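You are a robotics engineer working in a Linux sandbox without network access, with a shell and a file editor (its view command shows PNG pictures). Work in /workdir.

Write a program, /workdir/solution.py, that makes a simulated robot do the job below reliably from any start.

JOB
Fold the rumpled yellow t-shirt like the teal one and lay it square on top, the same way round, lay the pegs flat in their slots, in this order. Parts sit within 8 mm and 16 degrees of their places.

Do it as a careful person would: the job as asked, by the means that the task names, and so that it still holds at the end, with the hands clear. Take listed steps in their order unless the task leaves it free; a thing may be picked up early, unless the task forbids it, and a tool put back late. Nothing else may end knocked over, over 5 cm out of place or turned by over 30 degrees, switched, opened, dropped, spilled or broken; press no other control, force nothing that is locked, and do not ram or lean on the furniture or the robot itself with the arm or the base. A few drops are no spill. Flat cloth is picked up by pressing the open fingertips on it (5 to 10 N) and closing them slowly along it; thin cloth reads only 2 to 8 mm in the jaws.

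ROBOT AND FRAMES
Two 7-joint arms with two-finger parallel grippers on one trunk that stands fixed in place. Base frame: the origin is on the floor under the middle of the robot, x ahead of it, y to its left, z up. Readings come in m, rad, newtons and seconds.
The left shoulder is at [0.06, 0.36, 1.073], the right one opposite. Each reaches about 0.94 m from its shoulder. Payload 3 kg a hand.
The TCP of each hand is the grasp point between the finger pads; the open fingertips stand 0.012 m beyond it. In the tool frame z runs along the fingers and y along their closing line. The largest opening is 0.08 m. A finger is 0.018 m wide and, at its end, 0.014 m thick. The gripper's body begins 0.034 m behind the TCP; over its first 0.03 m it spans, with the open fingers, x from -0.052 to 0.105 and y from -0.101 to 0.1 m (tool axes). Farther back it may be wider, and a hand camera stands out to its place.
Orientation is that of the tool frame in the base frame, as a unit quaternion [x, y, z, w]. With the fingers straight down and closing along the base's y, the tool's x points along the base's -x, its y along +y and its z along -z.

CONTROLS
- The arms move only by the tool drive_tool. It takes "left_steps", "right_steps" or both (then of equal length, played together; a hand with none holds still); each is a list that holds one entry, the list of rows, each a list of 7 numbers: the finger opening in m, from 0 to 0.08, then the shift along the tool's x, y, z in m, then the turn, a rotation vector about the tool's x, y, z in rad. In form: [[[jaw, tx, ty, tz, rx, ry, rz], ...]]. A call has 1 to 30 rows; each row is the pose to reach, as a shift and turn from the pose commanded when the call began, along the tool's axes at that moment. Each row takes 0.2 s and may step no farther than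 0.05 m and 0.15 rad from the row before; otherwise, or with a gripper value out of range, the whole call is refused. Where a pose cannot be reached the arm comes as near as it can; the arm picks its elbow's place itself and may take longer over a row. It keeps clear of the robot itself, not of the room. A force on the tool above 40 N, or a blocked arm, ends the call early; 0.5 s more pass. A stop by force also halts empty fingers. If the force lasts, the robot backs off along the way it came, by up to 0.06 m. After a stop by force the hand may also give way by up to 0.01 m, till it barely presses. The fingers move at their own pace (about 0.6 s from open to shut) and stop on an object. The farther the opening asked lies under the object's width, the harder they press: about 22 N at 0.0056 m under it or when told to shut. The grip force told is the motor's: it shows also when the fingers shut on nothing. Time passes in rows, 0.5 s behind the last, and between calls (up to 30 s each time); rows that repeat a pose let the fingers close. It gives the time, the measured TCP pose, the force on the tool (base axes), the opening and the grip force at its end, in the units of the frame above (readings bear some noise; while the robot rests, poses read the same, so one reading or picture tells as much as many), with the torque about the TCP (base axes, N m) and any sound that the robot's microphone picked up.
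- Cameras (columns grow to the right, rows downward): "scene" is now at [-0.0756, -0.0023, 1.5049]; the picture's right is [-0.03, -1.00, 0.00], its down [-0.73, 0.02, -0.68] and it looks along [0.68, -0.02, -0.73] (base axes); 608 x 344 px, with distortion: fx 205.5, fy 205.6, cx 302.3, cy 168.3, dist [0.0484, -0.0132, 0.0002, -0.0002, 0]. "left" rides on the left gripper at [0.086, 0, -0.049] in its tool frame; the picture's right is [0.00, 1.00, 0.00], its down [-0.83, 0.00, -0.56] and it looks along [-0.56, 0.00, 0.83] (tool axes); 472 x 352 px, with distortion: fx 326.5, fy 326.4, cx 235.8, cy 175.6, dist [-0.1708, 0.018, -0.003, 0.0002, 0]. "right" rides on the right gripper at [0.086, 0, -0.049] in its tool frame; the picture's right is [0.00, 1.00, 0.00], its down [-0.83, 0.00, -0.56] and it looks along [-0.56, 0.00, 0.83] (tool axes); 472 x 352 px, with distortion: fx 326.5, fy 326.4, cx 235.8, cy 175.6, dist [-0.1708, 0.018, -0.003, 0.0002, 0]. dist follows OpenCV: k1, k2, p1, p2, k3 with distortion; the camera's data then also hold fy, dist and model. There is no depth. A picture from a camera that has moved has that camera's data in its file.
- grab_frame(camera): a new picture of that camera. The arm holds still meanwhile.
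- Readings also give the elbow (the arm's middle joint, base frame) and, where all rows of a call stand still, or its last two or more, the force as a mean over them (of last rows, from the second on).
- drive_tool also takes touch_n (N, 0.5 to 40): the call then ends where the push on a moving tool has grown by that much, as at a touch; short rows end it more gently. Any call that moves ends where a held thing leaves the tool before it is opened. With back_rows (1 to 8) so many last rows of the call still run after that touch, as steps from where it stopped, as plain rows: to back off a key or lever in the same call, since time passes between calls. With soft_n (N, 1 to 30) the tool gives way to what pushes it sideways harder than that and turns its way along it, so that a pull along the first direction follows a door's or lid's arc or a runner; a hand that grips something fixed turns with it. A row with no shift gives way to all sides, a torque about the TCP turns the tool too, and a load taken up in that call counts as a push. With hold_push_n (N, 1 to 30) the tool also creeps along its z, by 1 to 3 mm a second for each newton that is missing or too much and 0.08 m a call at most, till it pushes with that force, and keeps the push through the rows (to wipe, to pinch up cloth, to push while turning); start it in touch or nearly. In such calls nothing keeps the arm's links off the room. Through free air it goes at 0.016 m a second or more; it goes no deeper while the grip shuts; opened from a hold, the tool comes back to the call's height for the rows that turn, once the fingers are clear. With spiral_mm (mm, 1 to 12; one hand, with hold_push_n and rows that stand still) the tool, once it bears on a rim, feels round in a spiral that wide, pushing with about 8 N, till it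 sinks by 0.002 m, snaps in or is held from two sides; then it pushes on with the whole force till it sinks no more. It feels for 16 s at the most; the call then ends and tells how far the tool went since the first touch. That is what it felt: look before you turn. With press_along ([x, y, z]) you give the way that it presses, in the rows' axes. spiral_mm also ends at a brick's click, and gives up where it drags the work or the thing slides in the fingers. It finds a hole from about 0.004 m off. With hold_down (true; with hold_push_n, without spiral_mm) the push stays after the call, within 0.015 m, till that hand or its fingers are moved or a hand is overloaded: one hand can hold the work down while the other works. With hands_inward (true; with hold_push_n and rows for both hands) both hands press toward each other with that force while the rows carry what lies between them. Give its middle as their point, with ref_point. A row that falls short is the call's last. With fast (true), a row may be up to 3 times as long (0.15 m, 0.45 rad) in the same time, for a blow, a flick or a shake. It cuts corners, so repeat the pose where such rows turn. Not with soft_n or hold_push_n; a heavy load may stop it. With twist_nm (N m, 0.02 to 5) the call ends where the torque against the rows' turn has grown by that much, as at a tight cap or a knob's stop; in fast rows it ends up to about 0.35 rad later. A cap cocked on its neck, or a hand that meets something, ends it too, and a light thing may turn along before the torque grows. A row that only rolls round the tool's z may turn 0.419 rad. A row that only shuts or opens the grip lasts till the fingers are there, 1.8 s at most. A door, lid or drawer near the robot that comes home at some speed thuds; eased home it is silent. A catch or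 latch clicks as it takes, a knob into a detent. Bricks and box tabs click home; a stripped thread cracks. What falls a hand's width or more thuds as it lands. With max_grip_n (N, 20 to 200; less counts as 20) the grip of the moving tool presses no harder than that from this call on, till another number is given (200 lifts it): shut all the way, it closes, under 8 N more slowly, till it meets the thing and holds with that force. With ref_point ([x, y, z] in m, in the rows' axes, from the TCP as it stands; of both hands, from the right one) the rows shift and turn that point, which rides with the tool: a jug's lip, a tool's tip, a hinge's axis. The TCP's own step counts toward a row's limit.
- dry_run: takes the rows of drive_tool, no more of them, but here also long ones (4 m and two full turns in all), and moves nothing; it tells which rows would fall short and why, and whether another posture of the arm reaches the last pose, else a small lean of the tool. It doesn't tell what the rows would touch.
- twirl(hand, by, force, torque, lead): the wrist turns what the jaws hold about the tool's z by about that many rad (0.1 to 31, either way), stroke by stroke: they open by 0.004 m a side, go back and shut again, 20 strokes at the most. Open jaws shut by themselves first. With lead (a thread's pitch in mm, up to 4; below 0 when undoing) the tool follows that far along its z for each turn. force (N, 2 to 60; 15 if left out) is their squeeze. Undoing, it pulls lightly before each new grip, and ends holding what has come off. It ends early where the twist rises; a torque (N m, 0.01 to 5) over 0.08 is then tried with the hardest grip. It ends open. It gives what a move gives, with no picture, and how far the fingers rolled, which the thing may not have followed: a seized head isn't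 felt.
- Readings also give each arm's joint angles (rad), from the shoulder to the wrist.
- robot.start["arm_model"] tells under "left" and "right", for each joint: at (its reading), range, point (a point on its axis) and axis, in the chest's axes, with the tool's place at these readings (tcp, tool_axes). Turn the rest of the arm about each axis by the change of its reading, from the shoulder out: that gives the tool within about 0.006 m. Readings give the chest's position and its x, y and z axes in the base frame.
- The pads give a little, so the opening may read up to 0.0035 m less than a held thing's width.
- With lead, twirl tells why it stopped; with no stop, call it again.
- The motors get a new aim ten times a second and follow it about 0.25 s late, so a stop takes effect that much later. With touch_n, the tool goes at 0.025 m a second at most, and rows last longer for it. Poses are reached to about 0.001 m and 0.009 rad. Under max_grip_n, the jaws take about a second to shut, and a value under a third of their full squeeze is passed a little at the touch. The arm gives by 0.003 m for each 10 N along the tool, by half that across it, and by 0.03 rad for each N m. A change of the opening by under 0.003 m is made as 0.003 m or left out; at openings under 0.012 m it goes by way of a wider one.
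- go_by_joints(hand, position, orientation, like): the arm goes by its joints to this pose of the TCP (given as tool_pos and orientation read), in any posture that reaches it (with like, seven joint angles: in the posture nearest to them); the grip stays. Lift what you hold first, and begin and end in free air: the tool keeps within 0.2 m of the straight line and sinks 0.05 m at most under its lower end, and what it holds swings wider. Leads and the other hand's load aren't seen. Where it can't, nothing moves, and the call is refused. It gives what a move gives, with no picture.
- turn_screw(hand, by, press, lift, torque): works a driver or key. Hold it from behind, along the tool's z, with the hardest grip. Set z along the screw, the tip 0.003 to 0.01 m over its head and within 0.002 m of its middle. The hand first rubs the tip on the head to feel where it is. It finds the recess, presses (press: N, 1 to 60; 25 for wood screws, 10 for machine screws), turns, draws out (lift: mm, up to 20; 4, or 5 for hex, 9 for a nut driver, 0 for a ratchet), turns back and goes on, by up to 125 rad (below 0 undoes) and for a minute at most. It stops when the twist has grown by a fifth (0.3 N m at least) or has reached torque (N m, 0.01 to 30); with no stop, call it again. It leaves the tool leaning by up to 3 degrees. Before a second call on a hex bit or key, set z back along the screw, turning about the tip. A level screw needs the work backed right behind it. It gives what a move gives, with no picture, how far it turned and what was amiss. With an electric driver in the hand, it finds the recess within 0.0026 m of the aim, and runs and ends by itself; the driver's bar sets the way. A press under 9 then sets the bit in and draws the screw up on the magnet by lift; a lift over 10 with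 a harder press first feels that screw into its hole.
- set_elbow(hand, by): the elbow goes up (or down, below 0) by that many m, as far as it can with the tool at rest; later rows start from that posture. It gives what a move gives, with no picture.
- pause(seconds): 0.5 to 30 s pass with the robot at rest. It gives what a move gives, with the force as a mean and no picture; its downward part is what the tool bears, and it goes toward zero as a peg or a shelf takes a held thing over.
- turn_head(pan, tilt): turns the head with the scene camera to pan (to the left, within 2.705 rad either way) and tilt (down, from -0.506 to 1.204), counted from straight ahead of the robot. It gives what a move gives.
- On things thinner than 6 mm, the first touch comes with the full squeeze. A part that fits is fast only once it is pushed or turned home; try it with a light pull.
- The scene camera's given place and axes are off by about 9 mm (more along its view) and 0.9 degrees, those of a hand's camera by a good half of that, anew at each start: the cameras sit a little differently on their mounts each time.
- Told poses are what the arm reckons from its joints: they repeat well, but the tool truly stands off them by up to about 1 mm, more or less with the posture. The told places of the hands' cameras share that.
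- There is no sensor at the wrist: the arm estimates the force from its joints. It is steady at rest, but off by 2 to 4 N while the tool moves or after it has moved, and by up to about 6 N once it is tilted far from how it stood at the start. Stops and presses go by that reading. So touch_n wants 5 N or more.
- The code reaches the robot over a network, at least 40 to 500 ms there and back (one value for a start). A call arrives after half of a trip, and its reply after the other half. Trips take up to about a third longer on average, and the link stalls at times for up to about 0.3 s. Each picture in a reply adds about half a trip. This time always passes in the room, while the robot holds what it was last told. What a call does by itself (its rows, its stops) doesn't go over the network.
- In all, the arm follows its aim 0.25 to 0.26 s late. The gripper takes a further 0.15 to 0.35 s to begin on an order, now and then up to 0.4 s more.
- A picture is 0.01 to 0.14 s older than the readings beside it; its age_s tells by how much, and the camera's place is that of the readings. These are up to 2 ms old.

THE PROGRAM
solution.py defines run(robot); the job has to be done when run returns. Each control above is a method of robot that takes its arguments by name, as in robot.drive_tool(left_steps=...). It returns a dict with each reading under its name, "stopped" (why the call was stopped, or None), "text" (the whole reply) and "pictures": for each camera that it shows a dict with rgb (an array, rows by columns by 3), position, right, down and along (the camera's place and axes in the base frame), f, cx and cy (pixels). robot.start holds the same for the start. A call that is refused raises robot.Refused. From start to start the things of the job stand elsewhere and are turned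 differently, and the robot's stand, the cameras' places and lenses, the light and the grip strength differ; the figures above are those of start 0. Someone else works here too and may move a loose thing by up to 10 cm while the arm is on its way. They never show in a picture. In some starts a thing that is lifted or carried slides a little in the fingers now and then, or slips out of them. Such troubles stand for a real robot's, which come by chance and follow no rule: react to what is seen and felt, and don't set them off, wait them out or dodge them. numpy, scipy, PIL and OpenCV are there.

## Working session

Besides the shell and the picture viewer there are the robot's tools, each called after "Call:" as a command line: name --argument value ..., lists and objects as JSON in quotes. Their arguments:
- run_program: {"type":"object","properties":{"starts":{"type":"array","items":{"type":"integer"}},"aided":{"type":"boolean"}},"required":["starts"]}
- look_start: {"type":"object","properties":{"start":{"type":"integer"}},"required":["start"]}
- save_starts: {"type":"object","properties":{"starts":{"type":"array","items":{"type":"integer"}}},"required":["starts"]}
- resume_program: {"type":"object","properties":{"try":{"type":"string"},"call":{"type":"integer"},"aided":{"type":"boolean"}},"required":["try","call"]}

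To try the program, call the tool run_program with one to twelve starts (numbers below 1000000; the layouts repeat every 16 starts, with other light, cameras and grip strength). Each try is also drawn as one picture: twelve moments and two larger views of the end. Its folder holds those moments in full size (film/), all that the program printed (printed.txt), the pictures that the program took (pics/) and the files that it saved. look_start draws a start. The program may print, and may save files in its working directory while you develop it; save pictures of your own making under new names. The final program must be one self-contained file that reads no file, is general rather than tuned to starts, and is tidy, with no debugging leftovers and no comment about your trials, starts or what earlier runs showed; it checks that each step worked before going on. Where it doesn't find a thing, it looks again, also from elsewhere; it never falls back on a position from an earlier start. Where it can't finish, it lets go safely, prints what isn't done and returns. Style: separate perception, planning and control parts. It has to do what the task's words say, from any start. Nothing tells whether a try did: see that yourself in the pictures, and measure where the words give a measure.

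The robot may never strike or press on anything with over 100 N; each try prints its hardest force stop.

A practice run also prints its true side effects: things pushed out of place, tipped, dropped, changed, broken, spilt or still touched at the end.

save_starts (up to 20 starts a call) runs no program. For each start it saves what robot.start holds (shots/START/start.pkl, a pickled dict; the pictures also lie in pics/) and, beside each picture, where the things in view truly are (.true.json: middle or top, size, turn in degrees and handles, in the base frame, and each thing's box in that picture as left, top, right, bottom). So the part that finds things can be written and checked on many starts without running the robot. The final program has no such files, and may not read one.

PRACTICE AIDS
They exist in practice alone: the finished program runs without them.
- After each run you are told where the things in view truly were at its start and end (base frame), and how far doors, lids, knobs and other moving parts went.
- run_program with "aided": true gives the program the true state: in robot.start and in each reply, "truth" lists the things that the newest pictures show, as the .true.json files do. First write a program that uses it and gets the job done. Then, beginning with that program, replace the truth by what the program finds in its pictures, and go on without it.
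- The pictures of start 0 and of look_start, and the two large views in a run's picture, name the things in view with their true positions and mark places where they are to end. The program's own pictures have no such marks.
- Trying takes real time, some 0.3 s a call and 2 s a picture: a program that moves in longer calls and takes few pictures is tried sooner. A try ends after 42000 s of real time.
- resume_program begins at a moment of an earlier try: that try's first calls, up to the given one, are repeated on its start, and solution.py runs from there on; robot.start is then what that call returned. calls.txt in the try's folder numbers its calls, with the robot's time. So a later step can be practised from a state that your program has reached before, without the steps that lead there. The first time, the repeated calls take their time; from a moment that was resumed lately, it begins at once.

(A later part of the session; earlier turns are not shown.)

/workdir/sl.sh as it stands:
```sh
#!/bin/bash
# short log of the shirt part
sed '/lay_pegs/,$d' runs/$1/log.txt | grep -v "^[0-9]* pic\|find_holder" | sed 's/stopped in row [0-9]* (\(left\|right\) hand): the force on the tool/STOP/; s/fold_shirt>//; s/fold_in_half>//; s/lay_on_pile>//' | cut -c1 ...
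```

View /workdir/v/a.png

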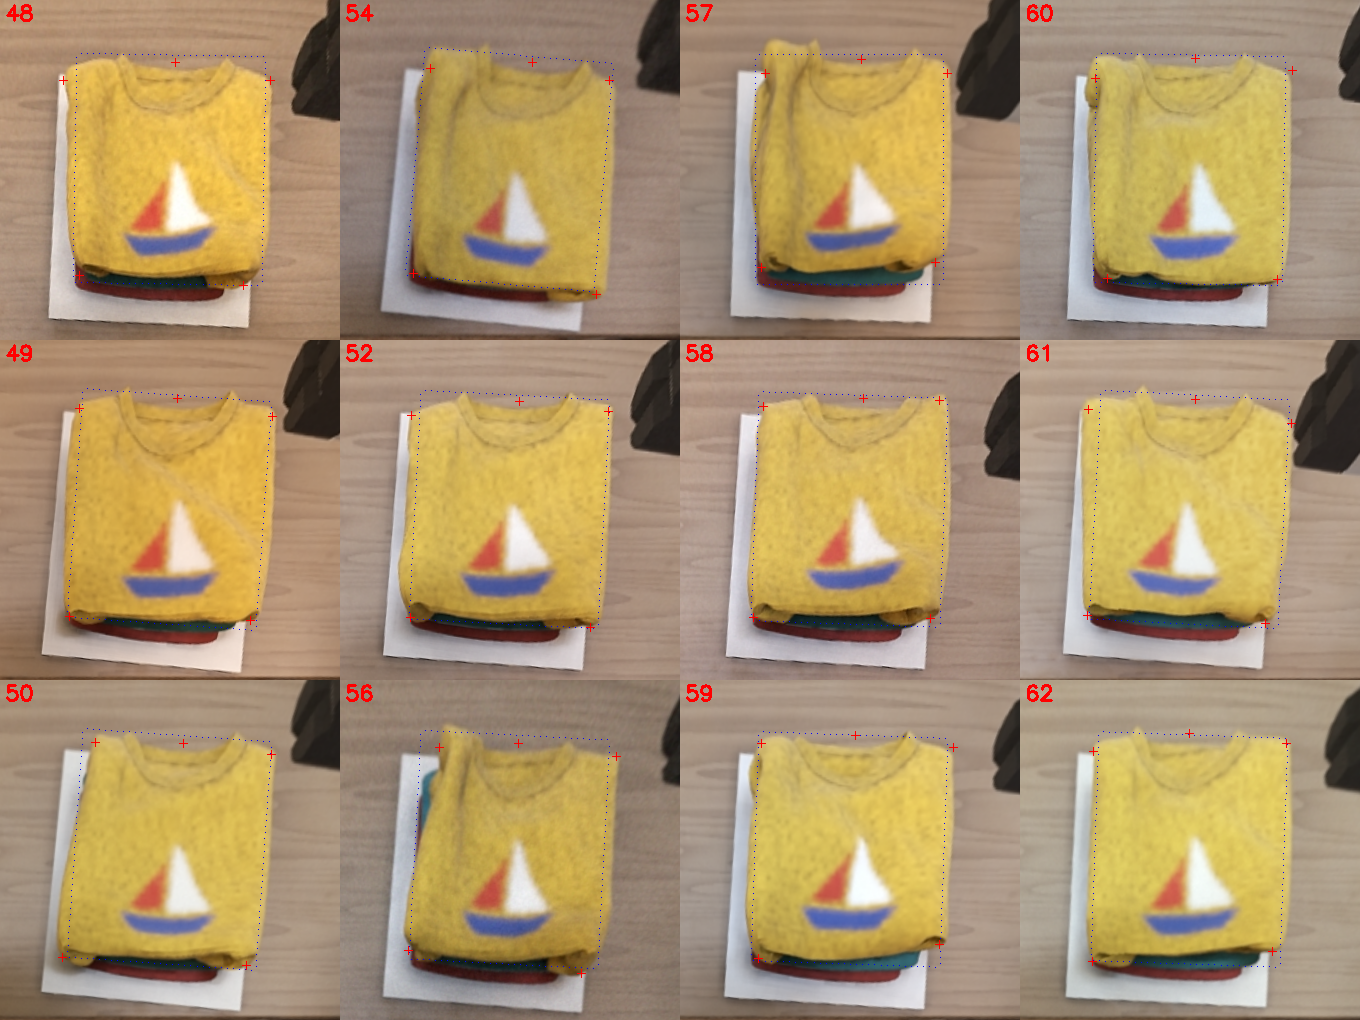

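```bash
cd /workdir; ls; cat job.py
```

```text
__pycache__
base11.py
base8.py
build.sh
cam.py
colstat.py
dev.py
job.py
kin.py
lg.sh
mont.py
pics
runs
shots
show.py
sl.sh
solution.py
spy.py
src
st.py
start0
t1.py
tp_cal.py
tp_cal2.py
tp_common.py
tp_design.py
tp_hold.py
tp_open.py
tp_peg.py
tp_pile.py
tp_plan.py
tp_push.py
tp_shirt.py
tr.py
v
"""Fold the yellow t-shirt onto the teal one, then lay the pegs in their slots.

The shirt is spread by its sleeves, folded in half, taken up along the line of
one side fold and laid on the pile so that both sides fold under. That needs
both hands, so the pile's board is slid within their reach and back again.

Lengths are in metres and angles in degrees, in the base frame.
"""
from collections import namedtuple
from contextlib import suppress
from itertools import product

import cv2
import numpy as np
from scipy.integrate import cumulative_trapezoid
from scipy.ndimage import binary_fill_holes, map_coordinates
from scipy.optimize import least_squares
from scipy.spatial.transform import Rotation

# The robot.
HANDS = ("left", "right")
SHOULDER = {"left": np.array([0.06, 0.36, 1.073]), "right": np.array([0.06, -0.36, 1.073])}
WRIST_BACK, WRIST_ASIDE, ARM_REACH = 0.207, 0.088, 0.70
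CAMERA_PLACE, CAMERA_AXIS = np.array([0.086, 0.0, -0.049]), np.array([-0.56, 0.0, 0.83])
TIP_LENGTH, FINGER_WIDTH, FINGER_THICKNESS, WIDE = 0.012, 0.018, 0.014, 0.08
EMPTY, BOTH_HALVES = 0.0008, 0.0045

# The table, and the heights and sizes (length, width) of the things on it.
TABLE_Z, TABLE_EDGE_X = 0.74, 0.55
CLOTH_Z, BOARD_Z, PILE_Z = 0.745, 0.746, 0.788
MAT_Z, SLOT_Z, HOLDER_Z = 0.746, 0.754, 0.761
SHIRT_SIZE, COLLAR_WIDTH = (0.425, 0.32), 0.11
BOARD_SIZE = (0.28, 0.23)
HOLDER_SIZE, SLOT_SIZE = (0.094, 0.176), (0.077, 0.0235)
SLOTS, SLOT_PITCH = 5, 0.034
PEG_LENGTH, PEG_HEIGHT = 0.074, 0.016


class Trouble(Exception):
    """A step did not work."""


def unit(angle):
    return np.array([np.cos(np.radians(angle)), np.sin(np.radians(angle))])


def heading(vector):
    return np.degrees(np.arctan2(vector[1], vector[0]))


def wrap(angle, period=360):
    return (angle + period / 2) % period - period / 2


def distance(a, b):
    return np.linalg.norm(np.asarray(a) - b, axis=-1)


class Spot(namedtuple("Spot", "xy yaw")):
    """A place on the table with a direction ahead."""

    def axes(self):
        return np.array([unit(self.yaw), unit(self.yaw + 90)])

    def at(self, ahead, left=0.0):
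        return self.xy + np.array([ahead, left]) @ self.axes()

    def local(self, xy):
        return (xy - self.xy) @ self.axes().T


# ---------------------------------------------------------------- perception

class View:
    """A picture with its camera; mount corrects the camera's told place and axes."""

    def __init__(self, picture, mount=np.zeros(6)):
        axes = Rotation.from_matrix([picture[k] for k in ("right", "down", "along")]).as_matrix()
        self.rgb = picture["rgb"]
        self.place = np.array(picture["position"]) + mount[:3] @ axes
        self.axes = Rotation.from_rotvec(mount[3:]).as_matrix() @ axes
        self.lens = np.array([[picture["f"], 0, picture["cx"]],
                              [0, picture.get("fy", picture["f"]), picture["cy"]], [0, 0, 1.0]])
        self.dist = np.array(picture.get("dist", np.zeros(5)), float)

    def pixels(self, xy, z):
        """Where points show in the picture; far outside of it for those out of view."""
        seen = (np.insert(xy, 2, z, axis=-1) - self.place) @ self.axes.T
        x, y = np.moveaxis(seen[..., :2] / np.maximum(seen[..., 2:], 1e-3), -1, 0)
        k1, k2, p1, p2, k3 = self.dist
        r2 = x * x + y * y
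        gain = 1 + r2 * (k1 + r2 * (k2 + r2 * k3))
        bent = np.stack([x * gain + 2 * p1 * x * y + p2 * (r2 + 2 * x * x),
                         y * gain + 2 * p2 * x * y + p1 * (r2 + 2 * y * y)], -1)
        return np.where(r2[..., None] < 1.6, bent * self.lens.diagonal()[:2] + self.lens[:2, 2], -99)

    def points(self, pixels, z):
        """Where the rays through these pixels come down to the height z."""
        flat = cv2.undistortPoints(np.reshape(pixels, (-1, 1, 2)), self.lens, self.dist)[:, 0]
        rays = np.insert(flat, 2, 1, axis=1) @ self.axes
        return self.place[:2] + rays[:, :2] * (z - self.place[2]) / rays[:, 2:]


class Chart:
    """A view redrawn to scale on the level plane at height z; rows run along x."""

    def __init__(self, view, z, middle, radius, grain=0.001):
        self.grain, self.corner = grain, np.asarray(middle, float) - radius
        steps = np.arange(int(2 * radius / grain)) * grain
        self.xy = self.corner + np.stack(np.meshgrid(steps, steps, indexing="ij"), -1)
        pixels = view.pixels(self.xy, z).astype(np.float32)
        self.seen = np.all((pixels > 1) & (pixels < np.array(view.rgb.shape[1::-1]) - 2), -1)
        self.rgb = cv2.remap(view.rgb.astype(np.float32), pixels, None, cv2.INTER_LINEAR)
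        red, green, blue = cv2.split(np.log(cv2.GaussianBlur(self.rgb, (0, 0), 1.0) + 6))
        self.redness, self.yellowness, self.green, self.blue = red - green, green - blue, green, blue

    def yellow(self):
        tinted = (self.yellowness > 0.33) & (self.redness > -0.03)
        return self.seen & tinted & (self.yellowness - self.redness > 0.24)

    def red(self):
        return self.seen & (self.redness > 0.55) & (self.redness - self.yellowness > 0.4)

    def teal(self, limit):
        return self.seen & (self.redness < limit)

    def sample(self, layer, xy):
        cells = np.moveaxis((xy - self.corner) / self.grain, -1, 0)
        return map_coordinates(layer.astype(np.float32), cells, order=1)

    def disc(self, size):
        return cv2.getStructuringElement(cv2.MORPH_ELLIPSE, (int(size / self.grain) | 1,) * 2)

    def blobs(self, mask, least_area, thinnest):
        """The patches of a mask with their holes filled, the largest first."""
        mask = cv2.morphologyEx(binary_fill_holes(mask).astype(np.uint8), cv2.MORPH_OPEN,
                                self.disc(thinnest))
        _, labels, stats, _ = cv2.connectedComponentsWithStats(mask)
        areas = stats[1:, cv2.CC_STAT_AREA] * self.grain ** 2
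        return [labels == k + 1 for k in np.argsort(-areas) if areas[k] >= least_area]

    def outline(self, blob):
        rings, _ = cv2.findContours(blob.astype(np.uint8), cv2.RETR_EXTERNAL, cv2.CHAIN_APPROX_NONE)
        return self.corner + max(rings, key=len)[:, 0, ::-1] * self.grain

    def tips(self, blob, radius, most):
        """The outline's corners, with the direction into the blob at each.

        At a corner the blob fills no more than the share most of a disc.
        """
        disc = self.disc(2 * radius).astype(np.float32)
        line = self.outline(blob)
        filled = self.sample(cv2.filter2D(blob.astype(np.float32), -1, disc / disc.sum()), line)
        cells, tips = self.xy[blob], []
        for k in np.argsort(filled)[:np.sum(filled < most)]:
            around = line[k] + radius * np.array([unit(a) for a in range(0, 360, 45)])
            in_view = self.sample(self.seen, around).min() > 0.5
            if in_view and all(distance(line[k], tip.xy) > 1.5 * radius for tip in tips):
                inside = cells[distance(cells, line[k]) < 1.5 * radius].mean(0)
                tips.append(Spot(line[k], heading(inside - line[k])))
        return tips


def box_around(points, near_yaw=0.0):
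    """The spot and size of the smallest rectangle round the points, turned nearest to near_yaw."""
    middle, _, turn = cv2.minAreaRect(points.astype(np.float32))
    spot = Spot(np.array(middle, float), near_yaw + wrap(turn - near_yaw, 90))
    return spot, np.ptp(spot.local(points), axis=0)


def rim(size, left=0.0):
    """Points along a rectangle's sides and the outward direction at each."""
    points, normals = [], []
    for normal in np.array([[1, 0], [-1, 0], [0, 1], [0, -1]]):
        along = np.abs(normal[::-1])
        half = along @ size / 2 - 0.002
        for t in np.linspace(-half, half, int(half / 0.001)):
            points.append(normal * np.array(size) / 2 + t * along + [0, left])
            normals.append(normal)
    return np.array(points), np.array(normals, float)


def fit_edges(chart, layer, usable, points, normals, guess, reach, contrast):
    """Shift and turn a model's edges to where the layer falls off along their normals.

    Returns the spot and the share of the usable edges that show there.
    """
    usable, layer = usable.astype(np.float32), layer.astype(np.float32)
    lever = np.abs(points).max()

    def shown(spot, across):
        ends = [spot.xy + (points + side * across * normals) @ spot.axes() for side in (-1, 1)]
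        weight = chart.sample(usable, ends[0]) * chart.sample(usable, ends[1])
        fall = chart.sample(layer, ends[0]) - chart.sample(layer, ends[1])
        return weight @ np.tanh(np.maximum(fall, 0) / contrast) / max(weight.sum(), len(points) / 8)

    best, step = guess, reach / 3
    while step > chart.grain / 8:
        moves = np.arange(-3, 4) * step if best is guess else np.arange(-1, 2) * step
        spots = [Spot(best.xy + [dx, dy], best.yaw + np.degrees(turn / lever))
                 for dx in moves for dy in moves for turn in moves]
        best = max(spots, key=lambda spot: shown(spot, max(step, 1.5 * chart.grain)))
        step *= 0.7
    return best, shown(best, 2 * chart.grain)


def match_cork(charts, reach):
    """For each chart after the first: patches of cork in the first, and their places in it."""
    first, size, margin = charts[0], 10, int(reach / charts[0].grain)
    greys = [chart.rgb.mean(2) for chart in charts]
    greys = [grey - cv2.GaussianBlur(grey, (0, 0), 5) for grey in greys]
    grainy = cv2.blur(np.abs(greys[0]), (7, 7))
    cork = first.seen & (grainy > 0.4 * np.percentile(grainy[first.seen], 95))
    cork &= cv2.dilate((first.red() | first.teal(-0.05)).astype(np.uint8), first.disc(0.004)) == 0
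    cells = range(size + margin, len(cork) - size - margin, 12)
    spots = [(i, j) for i in cells for j in cells
             if cork[i - size:i + size + 1, j - size:j + size + 1].mean() > 0.9]
    matches = []
    for grey in greys[1:]:
        pairs = []
        for i, j in spots:
            patch, area = (image[i - r:i + r + 1, j - r:j + r + 1]
                           for image, r in ((greys[0], size), (grey, size + margin)))
            score = cv2.matchTemplate(area, patch, cv2.TM_CCOEFF_NORMED)
            a, b = np.unravel_index(score.argmax(), score.shape)
            if score[a, b] > 0.7 and 0 < min(a, b) and max(a, b) < 2 * margin:
                peak = [k + (s[2] - s[0]) / (4 * s[1] - 2 * s[0] - 2 * s[2] + 1e-9)
                        for k, s in ((a, score[a - 1:a + 2, b]), (b, score[a, b - 1:b + 2]))]
                pairs.append([first.xy[i, j], first.xy[i, j] + (np.array(peak) - margin) * first.grain])
        matches.append(np.reshape(pairs, (-1, 2, 2)))
    return matches


def find_mount(pictures, mat_xy):
    """The correction of a hand camera that makes its pictures of the cork mat agree, or None.

    Each picture also gets a small correction of its own, for the error of the arm.
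    """
    spread = np.repeat([[0.003, 0.0055]] + [[0.0004, 0.0006]] * len(pictures), 3, axis=1)

    def corrected(values):
        mount, *own = values.reshape(spread.shape) * spread
        return [View(picture, mount + extra) for picture, extra in zip(pictures, own)]

    def misfit(values):
        views = corrected(values)
        gaps = [views[0].points(a, MAT_Z) - views[k].points(b, MAT_Z) for k, a, b in pairs]
        return np.r_[np.arcsinh(np.concatenate(gaps).ravel() / 0.0004), values]

    values = np.zeros(spread.size)
    for reach in (0.025, 0.004):
        told = corrected(values)
        matches = match_cork([Chart(view, MAT_Z, mat_xy, 0.21) for view in told], reach)
        pairs = [(k, told[0].pixels(m[:, 0], MAT_Z), told[k].pixels(m[:, 1], MAT_Z))
                 for k, m in enumerate(matches, 1) if len(m) >= 10]
        if len(pairs) < 2:
            return None
        values = least_squares(misfit, values, max_nfev=15).x
    return values[:6] * spread[0] if np.median(np.abs(misfit(values))) < 1 else None


def yellow_blob(view, z=CLOTH_Z, middle=(0.76, -0.05), radius=0.38):
    """The chart of a view and the shirt in it, or None for the shirt."""
    chart = Chart(view, z, middle, radius)
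    closed = cv2.morphologyEx(chart.yellow().astype(np.uint8), cv2.MORPH_CLOSE, chart.disc(0.003))
    blobs = chart.blobs(closed, 0.0005, 0.003)
    return chart, blobs[0] if blobs else None


def find_sleeves(view):
    """The corners of cloth that stick out farthest to the left and to the right."""
    chart, blob = yellow_blob(view)
    tips = [] if blob is None else sorted(chart.tips(blob, 0.015, 0.41), key=lambda tip: tip.xy[1])
    if len(tips) < 2 or distance(tips[0].xy, tips[-1].xy) < 0.17:
        return None
    return {"left": tips[-1], "right": tips[0]}


def corner_is_there(view, tip):
    """Whether a close view still shows this corner of cloth."""
    chart, blob = yellow_blob(view, middle=tip.xy, radius=0.06)
    return blob is not None and any(distance(other.xy, tip.xy) < 0.028
                                    for other in chart.tips(blob, 0.012, 0.42))


def straight_edge(line, across, span):
    """The outline's outermost edge in the direction across, within span along it.

    Returns a spot on it that faces outwards, and how far the edge strays from straight.
    """
    frame = Spot(np.zeros(2), across)
    out, along = frame.local(line).T
    marks = [t for t in np.arange(*sorted(span), 0.005) if np.any(np.abs(along - t) < 0.003)]
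    if len(marks) < 8:
        return frame, np.inf
    edge = np.array([out[np.abs(along - t) < 0.003].max() for t in marks])
    slope, offset = np.polyfit(marks, edge, 1)
    stray = np.percentile(np.abs(edge - np.polyval([slope, offset], marks)), 90)
    middle = np.mean(span)
    return Spot(frame.at(offset + slope * middle, middle), across - np.degrees(np.arctan(slope))), stray


def print_middle(chart, blob):
    """The middle of the blue part of the print on the shirt's front, or None."""
    hull = cv2.convexHull(cv2.findNonZero(blob.astype(np.uint8)))
    within = cv2.fillConvexPoly(np.zeros(blob.shape, np.uint8), hull, 1) > 0
    blue = chart.blobs(within & (chart.yellowness < -0.1), 0.0004, 0.005)
    return chart.xy[blue[0]].mean(0) if blue else None


def find_hem(view):
    """The middle of the hem, facing the collar, if the shirt lies open and face up."""
    chart, blob = yellow_blob(view)
    if blob is None or print_middle(chart, blob) is None:
        return None
    line = chart.outline(blob)
    near = line[:, 0].min()
    sides = [straight_edge(line, 90, (-near - 0.04, -near - 0.18)),
             straight_edge(line, -90, (near + 0.04, near + 0.18))]
    (left, _), (right, _) = sides
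    hem, stray = straight_edge(line, 180, (-left.xy[1] + 0.03, -right.xy[1] - 0.03))
< truncated lines 359-870 >
...[hand + "_opening"]

    def play(self, rows, shares=None, **options):
        """One call; each row has a pose for each hand, and shares scale the openings row by row."""
        steps = {}
        for hand in rows[0]:
            now = self.pose(hand)
            steps[hand + "_steps"] = [[
                [self.jaws[hand] * share, *(now.axes.T @ (row[hand].place - now.place)),
                 *Rotation.from_matrix(now.axes.T @ row[hand].axes).as_rotvec()]
                for row, share in zip(rows, shares or [1] * len(rows))]]
        self.readings.update(self.robot.drive_tool(**steps, **options))

    def follow(self, path, step=0.045, **options):
        """Go through a list of poses by hand."""
        while path:
            rows = in_small_steps({hand: self.pose(hand) for hand in path[0]}, path, step)
            rows, path = rows[:23], rows[23:]
            self.play(rows, **options)
            if self.readings["stopped"]:
                raise Trouble(f"a move was stopped ({self.readings['stopped']})")
            for hand, goal in rows[-1].items():
                if distance(self.pose(hand).place, goal.place) > 0.02:
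                    raise Trouble(f"the {hand} hand did not arrive")

    def move(self, hand, *poses, **options):
        self.follow([{hand: pose} for pose in poses], **options)

    def feel(self, hand, *poses):
        """Go through the poses slowly; tells whether the hand came there without meeting anything."""
        self.play(in_small_steps({hand: self.pose(hand)}, [{hand: pose} for pose in poses], 0.005), touch_n=7)
        return distance(self.pose(hand).place, poses[-1].place) < 0.0025

    def grip(self, **openings):
        self.jaws.update(openings)
        self.play([{hand: self.pose(hand) for hand in openings}])

    def pinch(self, grips, opening, push, least=EMPTY):
        """Press the open fingertips on the cloth and close them along it; returns the hands that missed."""
        self.jaws.update(dict.fromkeys(grips, opening))
        for heights in ([0.06], [0.012, 0.003]):
            self.follow([{hand: grip.raised(height) for hand, grip in grips.items()} for height in heights])
        self.play([{hand: self.pose(hand) for hand in grips}] * 3, [1, 0.5, 0], hold_push_n=push)
        self.jaws.update(dict.fromkeys(grips, 0.0))
        return [hand for hand in grips if self.opening(hand) < least]

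    def carry(self, path, step=0.045):
        """Follow a path with cloth in both hands."""
        self.follow(path, step)
        if min(map(self.opening, HANDS)) < EMPTY:
            raise Trouble("the shirt slipped out of a hand")

    def picture(self, hand, pose=None):
        self.move(hand, *[pose or self.pose(hand)] * 3)
        return self.robot.grab_frame(camera=hand)["pictures"][hand]

    def look(self, hand, pose=None):
        return View(self.picture(hand, pose), self.mounts[hand])

    def search(self, hand, poses, what, find, *hints):
        """Look from one pose after the other until find gives something."""
        for pose in poses:
            found = find(self.look(hand, within_reach(hand, pose)), *hints)
            if found is not None:
                return found
        raise Trouble(f"cannot see {what}")

    def rest(self, hand):
        """Bring an empty hand back from anywhere, with the arm in the posture it began in."""
        goal = REST[hand]
        self.readings.update(self.robot.go_by_joints(
            hand=hand, position=goal.place.tolist(), like=self.robot.start[hand + "_joint angles"],
            orientation=Rotation.from_matrix(goal.axes).as_quat().tolist()))

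    def let_go(self):
        """Lower whatever the hands hold over the table, open them and clear them away."""
        held = {hand: self.pose(hand) for hand in HANDS if self.jaws[hand] == 0}
        if held:
            inward = max(0, TABLE_EDGE_X + 0.1 - np.mean([pose.place[0] for pose in held.values()]))
            down = max(0, min(pose.place[2] for pose in held.values()) - PILE_Z - 0.05)
            with suppress(Trouble):
                self.follow([{hand: within_reach(hand, pose.shifted(inward, 0, z)) for hand, pose in held.items()}
                             for z in (0, -down)], 0.03)
            self.grip(**dict.fromkeys(held, 0.03))
        poses = {hand: self.pose(hand) for hand in HANDS}
        with suppress(Trouble):
            self.follow([{hand: pose.raised(max(0, 0.96 - pose.place[2])) for hand, pose in poses.items()}])
        self.grip(left=WIDE, right=WIDE)
        for hand in sorted(HANDS, key=lambda hand: poses[hand].place[0]):
            with suppress(self.robot.Refused):
                self.rest(hand)


# ----------------------------------------------------------------------- job

def calibrate(arms):
    """Find how the left camera really sits on its hand."""
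    arms.follow([REST])
    holder = arms.search("left", MAT_VIEWS, "the peg holder", find_holder)
    for back in (0.15, 0.12):
        mat_xy = holder.at(-back)
        mount = find_mount([arms.picture("left", pose) for pose in calibration_views(mat_xy)], mat_xy)
        if mount is not None:
            arms.mounts["left"] = mount
            return


def take_cloth(arms, tries, what):
    """Pinch with both hands; one that misses goes on to the next try of grips, opening and push."""
    missed = HANDS
    for grips, opening, push in tries:
        missed = arms.pinch({hand: grips[hand] for hand in missed}, opening, push)
        if not missed:
            return
    raise Trouble(f"cannot pinch {what}")


def spread_shirt(arms):
    """Lay the shirt out face up, by its sleeves; returns its hem."""
    sleeves = arms.search("left", HEAP_VIEWS, "the sleeves", find_sleeves)
    grips = sleeve_grips(sleeves)
    arms.jaws.update(left=0.035, right=0.035)
    arms.follow([{hand: grip.shifted(-0.05, 0.02 * SIDES[hand], 0.16) for hand, grip in grips.items()}])
    if not all(corner_is_there(arms.look(hand), sleeves[hand]) for hand in HANDS):
        raise Trouble("the sleeves are not where they were")
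    take_cloth(arms, [(grips, 0.035, 7), (grips, 0.04, 10)], "the sleeves")
    arms.carry(spreading_path(grips))
    arms.grip(left=0.04, right=0.04)
    arms.jaws["left"] = WIDE
    arms.follow([{hand: arms.pose(hand).shifted(-0.04, 0, 0.12) for hand in HANDS},
                 {"left": OPEN_VIEWS[0], "right": pose_at((0.60, -0.38), 1.0)}])
    return arms.search("left", OPEN_VIEWS, "the shirt lying open", find_hem)


def halve_shirt(arms, hem):
    """Fold the open shirt in half, with its collar to the right."""
    take_cloth(arms, [(halving_grips(hem), 0.04, 8), (halving_grips(hem, 0.004), 0.045, 10),
                      (halving_grips(hem, 0.012), 0.055, 10)], "the shirt's sides")
    lift, lay = halving_paths(hem)
    arms.carry(lift)
    arms.carry(lay, 0.03)
    arms.grip(left=0.03, right=0.03)
    arms.follow([{hand: arms.pose(hand).shifted(0, 0.015, 0.08) for hand in HANDS}])
    arms.jaws.update(left=WIDE, right=WIDE)
    arms.move("right", Pose(np.array([0.50, 0.0, 0.88]), arms.pose("right").axes),
              pose_at((0.55, -0.2), 1.0, 0, -15), REST["right"])
    return arms.search("left", HALF_VIEWS, "the shirt folded in half", find_half_fold)


def fold_in_half(arms):
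    for attempt in range(3):
        try:
            hem = find_hem(arms.look("left", OPEN_VIEWS[0])) if attempt else None
            return halve_shirt(arms, hem or spread_shirt(arms))
        except Trouble:
            if attempt == 2:
                raise
            arms.let_go()


def look_for_board(arms, guess):
    return arms.search("right", board_views(guess), "the pile", find_board, guess)


def slide_board(arms, board, goal):
    """Push the board by its edge, with the pile on it, looking after each push."""
    side = np.sign(goal.xy[1] - board.xy[1])
    for _ in range(6):
        if distance(board.xy, goal.xy) < 0.025 and abs(wrap(board.yaw - goal.yaw)) < 14:
            return
        target = next_board_spot(board, goal, side)
        come, push = pushing_paths(board, target)
        with suppress(Trouble):
            arms.move("right", *come)
            arms.move("right", *push, step=0.016, touch_n=20)
        arms.move("right", arms.pose("right").withdrawn(0.15))
        board = look_for_board(arms, target)
    raise Trouble("the pile's board does not come to its place")


def take_by_hold_line(arms):
    """Pinch the halved shirt through both halves; returns it as it lay."""
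    for opening, push in ((0.07, 7), (0.075, 10), (0.08, 10)):
        fold = arms.search("left", HALF_VIEWS, "the shirt folded in half", find_half_fold)
        arms.move("left", pose_at((0.70, 0.16), 0.95, -20))
        arms.follow([{"left": pose_at((0.74, 0.16), 0.92, -50), "right": pose_at((0.70, -0.12), 0.95, 45)}])
        if not arms.pinch(holding_grips(fold), opening, push, BOTH_HALVES):
            return fold
        arms.grip(left=opening, right=opening)
        arms.follow([holding_grips(fold, 0.1)])
        arms.move("right", pose_at((0.70, -0.2), 0.98, 45), REST["right"])
    raise Trouble("cannot pinch both halves of the shirt")


def lay_on_pile(arms):
    """Fold the sides of the halved shirt under while laying it on the teal one."""
    arms.move("right", pose_at((0.60, -0.48), 1.0))
    teal = arms.search("left", PILE_VIEWS, "the teal shirt", find_teal, WORK_SPOT.xy)
    fold = take_by_hold_line(arms)
    carry, out, back = piling_paths(fold, teal.spot)
    arms.carry(carry)
    arms.carry(out, 0.035)
    arms.carry(back, 0.03)
    arms.grip(left=0.025, right=0.025)
    arms.follow([{"left": arms.pose("left").withdrawn(0.06), "right": arms.pose("right").shifted(0, 0.01, 0.06)}])
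    arms.jaws.update(left=WIDE, right=WIDE)
    arms.move("left", pose_at((0.54, 0.10), 1.0))
    arms.move("right", pose_at((0.70, -0.25), 1.0, 100), pose_at((0.60, -0.48), 1.0, 45))
    if not lies_square(arms.search("left", PILE_VIEWS, "the folded shirt", find_folded_yellow, teal.spot.xy), teal):
        raise Trouble("the folded shirt does not lie square on the teal one")


def fold_shirt(arms):
    fold_in_half(arms)
    home = look_for_board(arms, Spot(np.array([0.75, -0.47]), 0.0))
    try:
        slide_board(arms, home, WORK_SPOT)
        lay_on_pile(arms)
    except Trouble:
        arms.let_go()
        raise
    finally:
        arms.move("left", REST["left"])
        slide_board(arms, look_for_board(arms, WORK_SPOT), home)
        arms.move("right", REST["right"])


def take_peg(arms, peg, holder, lean):
    """Pick up a peg, aiming anew from just above it."""
    arms.jaws["left"] = 0.06
    pegs = find_pegs(arms.look("left", peg_pose(peg.spot, peg.floor, lean).raised(0.06)), peg.spot.xy, 0.09, holder)
    peg = next((other for other in pegs if distance(other.spot.xy, peg.spot.xy) < 0.015), None)
    offset = None if peg is None else free_grasp(peg, pegs, holder)
    if offset is None:
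        raise Trouble("a peg is not free to take")
    grasp = peg_pose(Spot(peg.spot.at(offset), peg.spot.yaw), peg.floor, lean)
    arms.jaws["left"] = PEG_OPENING - 0.007 * (peg.floor == SLOT_Z)
    arms.move("left", grasp.raised(0.06), grasp.raised(0.04), grasp.raised(0.022))
    if not arms.feel("left", grasp):
        raise Trouble("the fingers met something beside a peg")
    arms.grip(left=0.0)
    if not 0.008 < arms.opening("left") < 0.023:
        raise Trouble("a peg was missed")
    arms.move("left", grasp.raised(0.035))
    if arms.opening("left") < 0.008:
        raise Trouble("a peg slipped")


def seat_peg(arms, holder, number, lean):
    """Lay the held peg in a slot; where it does not lie flat there, it is held again and False returned."""
    slot = slot_spots(holder)[number]
    above = peg_pose(slot, HOLDER_Z + 0.005, lean)
    arms.move("left", peg_pose(Spot(slot.at(-0.09), slot.yaw), HOLDER_Z + 0.021, lean), above.raised(0.016))
    if not arms.feel("left", above):
        return False
    view = arms.look("left")
    tips = Spot(arms.pose("left").withdrawn(-TIP_LENGTH).place[:2], slot.yaw)
    peg, holder = find_held_peg(view, tips, HOLDER_Z + 0.005), find_holder(view, holder)
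    if peg is None or holder is None:
        return False
    slot = slot_spots(holder)[number]
    over, *dip = seating_path(slot, tips.local(peg), lean)
    arms.move("left", over)
    if not arms.feel("left", *dip):
        return False
    seat, opening = dip[-1], arms.opening("left") + 0.007
    arms.grip(left=opening)
    arms.move("left", seat.raised(0.02))
    arms.jaws["left"] = WIDE
    views = [arms.look("left", seat.shifted(0, aside, 0.06)) for aside in (0.035, -0.035)]
    if abs(spring_height(views, holder, slot)) < 0.002:
        return True
    arms.jaws["left"] = opening + 0.003
    again = peg_pose(Spot(slot.at(0, -0.001), slot.yaw), SLOT_Z + 0.002, lean)
    arms.move("left", again.raised(0.06), again.raised(0.06), again.raised(0.02))
    arms.feel("left", again)
    arms.grip(left=0.0)
    return False


def move_peg(arms, peg, survey):
    """Bring a peg to the first empty slot; one that lies or lands askew goes back on the mat first."""
    lean = peg_lean(survey.holder)
    take_peg(arms, peg, survey.holder, lean)
    if peg.floor < SLOT_Z and survey.empty and seat_peg(arms, survey.holder, survey.empty[0], lean):
        return
    spare = peg_pose(spare_spot(survey), MAT_Z + 0.001, lean)
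    arms.move("left", arms.pose("left").raised(0.025), spare.raised(0.04))
    if arms.opening("left") > 0.008:
        arms.feel("left", spare)
    arms.grip(left=PEG_OPENING)
    arms.move("left", spare.raised(0.05))


def nudge_peg(arms, peg, survey):
    start, end = nudging_path(peg, survey.loose, survey.holder, 10)
    arms.jaws["left"] = 0.0
    arms.move("left", start.raised(0.08), start.raised(0.022))
    if arms.feel("left", start):
        arms.move("left", end, step=0.008)
    arms.move("left", arms.pose("left").raised(0.05))


def lay_pegs(arms):
    for _ in range(3 * SLOTS):
        arms.jaws["left"] = WIDE
        survey = arms.search("left", MAT_VIEWS, "the pegs and their holder", survey_pegs)
        if not survey.loose:
            return
        free = [peg for peg in survey.loose if free_grasp(peg, survey.loose, survey.holder) is not None]
        try:
            if free:
                move_peg(arms, free[0], survey)
            elif survey.loose[-1].floor < SLOT_Z:
                nudge_peg(arms, survey.loose[-1], survey)
        except Trouble:
            arms.grip(left=arms.opening("left") + 0.008)
            arms.move("left", arms.pose("left").raised(0.05))
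    raise Trouble("not all pegs lie in their slots")


def run(robot):
    arms = Arms(robot)
    for name, step in (("checking the camera", calibrate), ("folding the shirt", fold_shirt),
                       ("laying the pegs in their slots", lay_pegs)):
        try:
            step(arms)
        except (Trouble, robot.Refused) as trouble:
            print(f"Not done: {name}: {trouble}.")
            arms.let_go()
```

```bash
cd /workdir; ./sl.sh 027_start57 230 | tail -70; cat runs/027_start57/printed.txt | tail
```

```text
14 t23 spread_shirt 8r  |l [0.709 -0.019 0.915] o0.0350 f0 e0.22 |r [0.829 -0.248 0.914] o0.0350 f0 e-0.31
15 t24 spread_shirt 3r  |l [0.709 -0.019 0.915] o0.0350 f0 e0.22
  = corner_is_there True
17 t26 spread_shirt 3r  |r [0.829 -0.247 0.914] o0.0350 f0 e-0.31
  = corner_is_there True
19 t27 take_cloth>pinch 3r  |l [0.759 -0.039 0.814] o0.0350 f1 e0.20 |r [0.879 -0.227 0.814] o0.0350 f-0 e-0.30
20 t29 take_cloth>pinch 3r  |l [0.759 -0.039 0.759] o0.0350 f5 e0.19 |r [0.880 -0.226 0.758] o0.0350 f2 e-0.30
21 t31 take_cloth>pinch 3r  |l [0.759 -0.041 0.759] o0.0025 f7 e0.19 |r [0.882 -0.225 0.757] o0.0025 f7 e-0.30
22 t36 spread_shirt>carry 23r  |l [0.627 0.154 0.883] o0.0025 f2 e0.28 |r [0.627 -0.274 0.880] o0.0025 f-1 e-0.33
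23 t38 spread_shirt>carry 6r  |l [0.870 0.151 0.798] o0.0025 f-0 e0.25 |r [0.869 -0.270 0.799] o0.0025 f-1 e-0.31
24 t40 spread_shirt>grip 1r  |l [0.870 0.151 0.798] o0.0395 f-0 e0.25 |r [0.870 -0.270 0.800] o0.0403 f-2 e-0.31
25 t43 spread_shirt 12r  |l [0.542 -0.018 1.121] o0.0795 f0 e0.26 |r [0.602 -0.381 1.001] o0.0403 f-0 e-0.36
26 t45 spread_shirt>search 3r  |l [0.539 -0.021 1.120] o0.0795 f0 e0.26
  = find_hem ('[0.577 -0.065] 1.7', [[0.573, 0.09, 0.751], [0.585, -0.225, 0.751]])
28 t49 take_cloth>pinch 13r  |l [0.779 0.079 0.814] o0.0395 f1 e0.20 |r [0.788 -0.200 0.815] o0.0403 f-1 e-0.30
29 t50 take_cloth>pinch 3r  |l [0.780 0.081 0.759] o0.0395 f2 e0.21 |r [0.787 -0.200 0.759] o0.0403 f2 e-0.30
30 t52 take_cloth>pinch 3r  |l [0.780 0.080 0.757] o0.0034 f8 e0.21 |r [0.789 -0.199 0.758] o0.0022 f7 e-0.30
31 t59 halve_shirt>carry 23r  |l [0.808 -0.069 1.035] o0.0034 f0 e0.23 |r [0.528 -0.071 1.036] o0.0022 f-0 e-0.31
32 t62 halve_shirt>carry 14r  |l [0.805 0.149 0.775] o0.0034 f0 e0.32 |r [0.530 0.148 0.774] o0.0022 f-0 e-0.14
33 t64 halve_shirt>grip 1r  |l [0.806 0.150 0.775] o0.0302 f0 e0.32 |r [0.529 0.148 0.774] o0.0302 f-1 e-0.14
34 t65 halve_shirt 2r  |l [0.806 0.164 0.855] o0.0302 f2 e0.33 |r [0.530 0.163 0.853] o0.0302 f1 e-0.14
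35 t69 halve_shirt 17r  |r [0.618 -0.450 1.082] o0.0795 f1 e-0.38
36 t72 halve_shirt>search 10r  |l [0.600 0.051 1.081] o0.0801 f2 e0.30
  = find_half_fold (('[0.670 0.162] -88.6', '0.233'), [[[0.838, -0.029, 0.742], [0.546, -0.023, 0.729], [0.522, 0.03, 0.641], [0.873, 0.046, 0.744]], [0.665, -0.059, 0.743], 0.764])
38 t74 look_for_board>search 3r  |r [0.620 -0.450 1.080] o0.0795 f2 e-0.38
  = find_board ('[0.776 -0.485] -18.1', '[0.771 -0.485] -18')
40 t80 slide_board 20r  |r [0.756 -0.627 0.769] o0.0795 f-2 e-0.46
41 t88 slide_board 22r  |r [0.789 -0.469 0.754] o0.0795 f0 e-0.41
42 t90 slide_board 4r  |r [0.792 -0.490 0.903] o0.0795 f-0 e-0.41
43 t93 look_for_board>search 13r  |r [0.620 -0.349 1.080] o0.0795 f1 e-0.36
  = find_board ('[0.747 -0.350] 11.5', '[0.742 -0.350] 11')
45 t97 slide_board 16r  |r [0.764 -0.493 0.770] o0.0795 f0 e-0.42
46 t106 slide_board 22r  |r [0.669 -0.339 0.754] o0.0795 f0 e-0.34
47 t107 slide_board 4r  |r [0.667 -0.359 0.902] o0.0795 f-2 e-0.35
48 t111 look_for_board>search 15r  |r [0.621 -0.215 1.080] o0.0795 f0 e-0.33
  = find_board ('[0.712 -0.209] -1.4', '[0.707 -0.209] -2')
50 t113 lay_on_pile 7r  |r [0.600 -0.481 1.000] o0.0795 f1 e-0.38
51 t115 search 6r  |l [0.559 -0.120 1.100] o0.0801 f1 e0.22
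  = find_teal (('[0.711 -0.215] 0.6', '[0.220 0.175]'), '[0.710 -0.213] 0')
53 t117 take_by_hold_line>search 6r  |l [0.600 0.049 1.080] o0.0801 f1 e0.30
  = find_half_fold (('[0.669 0.162] -88.5', '0.233'), [[[0.838, -0.029, 0.742], [0.546, -0.023, 0.729], [0.522, 0.03, 0.641], [0.873, 0.046, 0.744]], [0.665, -0.059, 0.743], 0.764])
55 t119 take_by_hold_line 5r  |l [0.700 0.160 0.950] o0.0801 f1 e0.33
56 t122 take_by_hold_line 9r  |l [0.740 0.161 0.920] o0.0801 f0 e0.34 |r [0.700 -0.119 0.951] o0.0795 f0 e-0.30
57 t124 take_by_hold_line>pinch 7r  |l [0.763 0.146 0.819] o0.0700 f0 e0.36 |r [0.768 -0.000 0.819] o0.0697 f-1 e-0.26
58 t125 take_by_hold_line>pinch 3r  |l [0.763 0.147 0.762] o0.0700 f1 e0.35 |r [0.767 0.000 0.762] o0.0697 f-0 e-0.25
59 t132 take_by_hold_line>pinch 3r  |l [0.764 0.145 0.758] o0.0073 f8 e0.35 |r [0.768 0.002 0.758] o0.0076 f6 e-0.25
60 t137 carry 19r  |l [0.633 -0.035 1.145] o0.0070 f0 e0.35 |r [0.756 -0.110 1.154] o0.0073 f-0 e-0.32
61 t141 carry 14r  |l [0.615 -0.310 0.960] o0.0067 f0 e0.16 |r [0.762 -0.321 0.971] o0.0073 f0 e-0.40
62 t143 carry 11r  |l [0.619 -0.138 0.814] o0.0067 f4 e0.25 |r [0.765 -0.146 0.825] o0.0073 f1 e-0.33
63 t145 grip 1r  |l [0.619 -0.138 0.816] o0.0244 f5 e0.25 |r [0.765 -0.147 0.825] o0.0252 f0 e-0.33
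64 t147 lay_on_pile 2r  |l [0.609 -0.100 0.857] o0.0246 f1 e0.28 |r [0.766 -0.137 0.884] o0.0252 f-1 e-0.33
65 t149 lay_on_pile 6r  |l [0.539 0.101 0.999] o0.0798 f0 e0.31
66 t154 lay_on_pile 19r  |r [0.598 -0.477 1.000] o0.0801 f1 e-0.39
67 t157 search 8r  |l [0.560 -0.119 1.098] o0.0798 f0 e0.21
  = find_folded_yellow (('[0.720 -0.214] -0.5', '[0.229 0.193]'), {'name': 'yellow t-shirt', 'centre': [0.704, -0.208, 0.802], 'corners': [[0.617, -0.299, 0.813], [0.806, -0.311, 0.797], [0.806, -0.129, 0.829], [0.612, -0.125, 0.7
69 t160 fold_shirt 10r  |l [0.680 0.269 1.020] o0.0798 f2 e0.34
70 t163 look_for_board>search 9r  |r [0.620 -0.215 1.079] o0.0801 f-1 e-0.34
  = find_board ('[0.710 -0.209] -1.3', '[0.707 -0.209] -2')
72 t168 slide_board 17r  |r [0.708 -0.062 0.773] o0.0801 f0 e-0.23
73 t177 slide_board 23r  |r [0.770 -0.211 0.756] o0.0795 f6 e-0.28
74 t178 slide_board 1r  |r [0.778 -0.220 0.756] o0.0798 f5 e-0.28
75 t179 slide_board 4r  |r [0.787 -0.188 0.821] o0.0801 f1 e-0.25
   ! ['right hand out of reach, approached as far as the arm can: row 3 (row 3: the arm is stretched; short by 0.038 m and 0.0 rad)']
  TROUBLE the right hand did not arrive
Not done: folding the shirt: the right hand did not arrive.
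76 t182 let_go 4r  |l [0.680 0.269 1.020] o0.0798 f0 e0.34 |r [0.785 -0.190 0.949] o0.0801 f1 e-0.25
   ! ['right hand out of reach, approached as far as the arm can: row 4 (row 4: the arm is stretched; short by 0.012 m and 0.0 rad)']
77 t183 let_go>grip 1r  |l [0.680 0.269 1.020] o0.0798 f0 e0.34 |r [0.785 -0.190 0.949] o0.0801 f1 e-0.25
78 t184 let_go>rest joints  |l [0.680 0.270 1.020] o0.0798 f0 e0.33
79 t187 let_go>rest joints  |r [0.620 -0.450 1.080] o0.0801 f0 e-0.38
```

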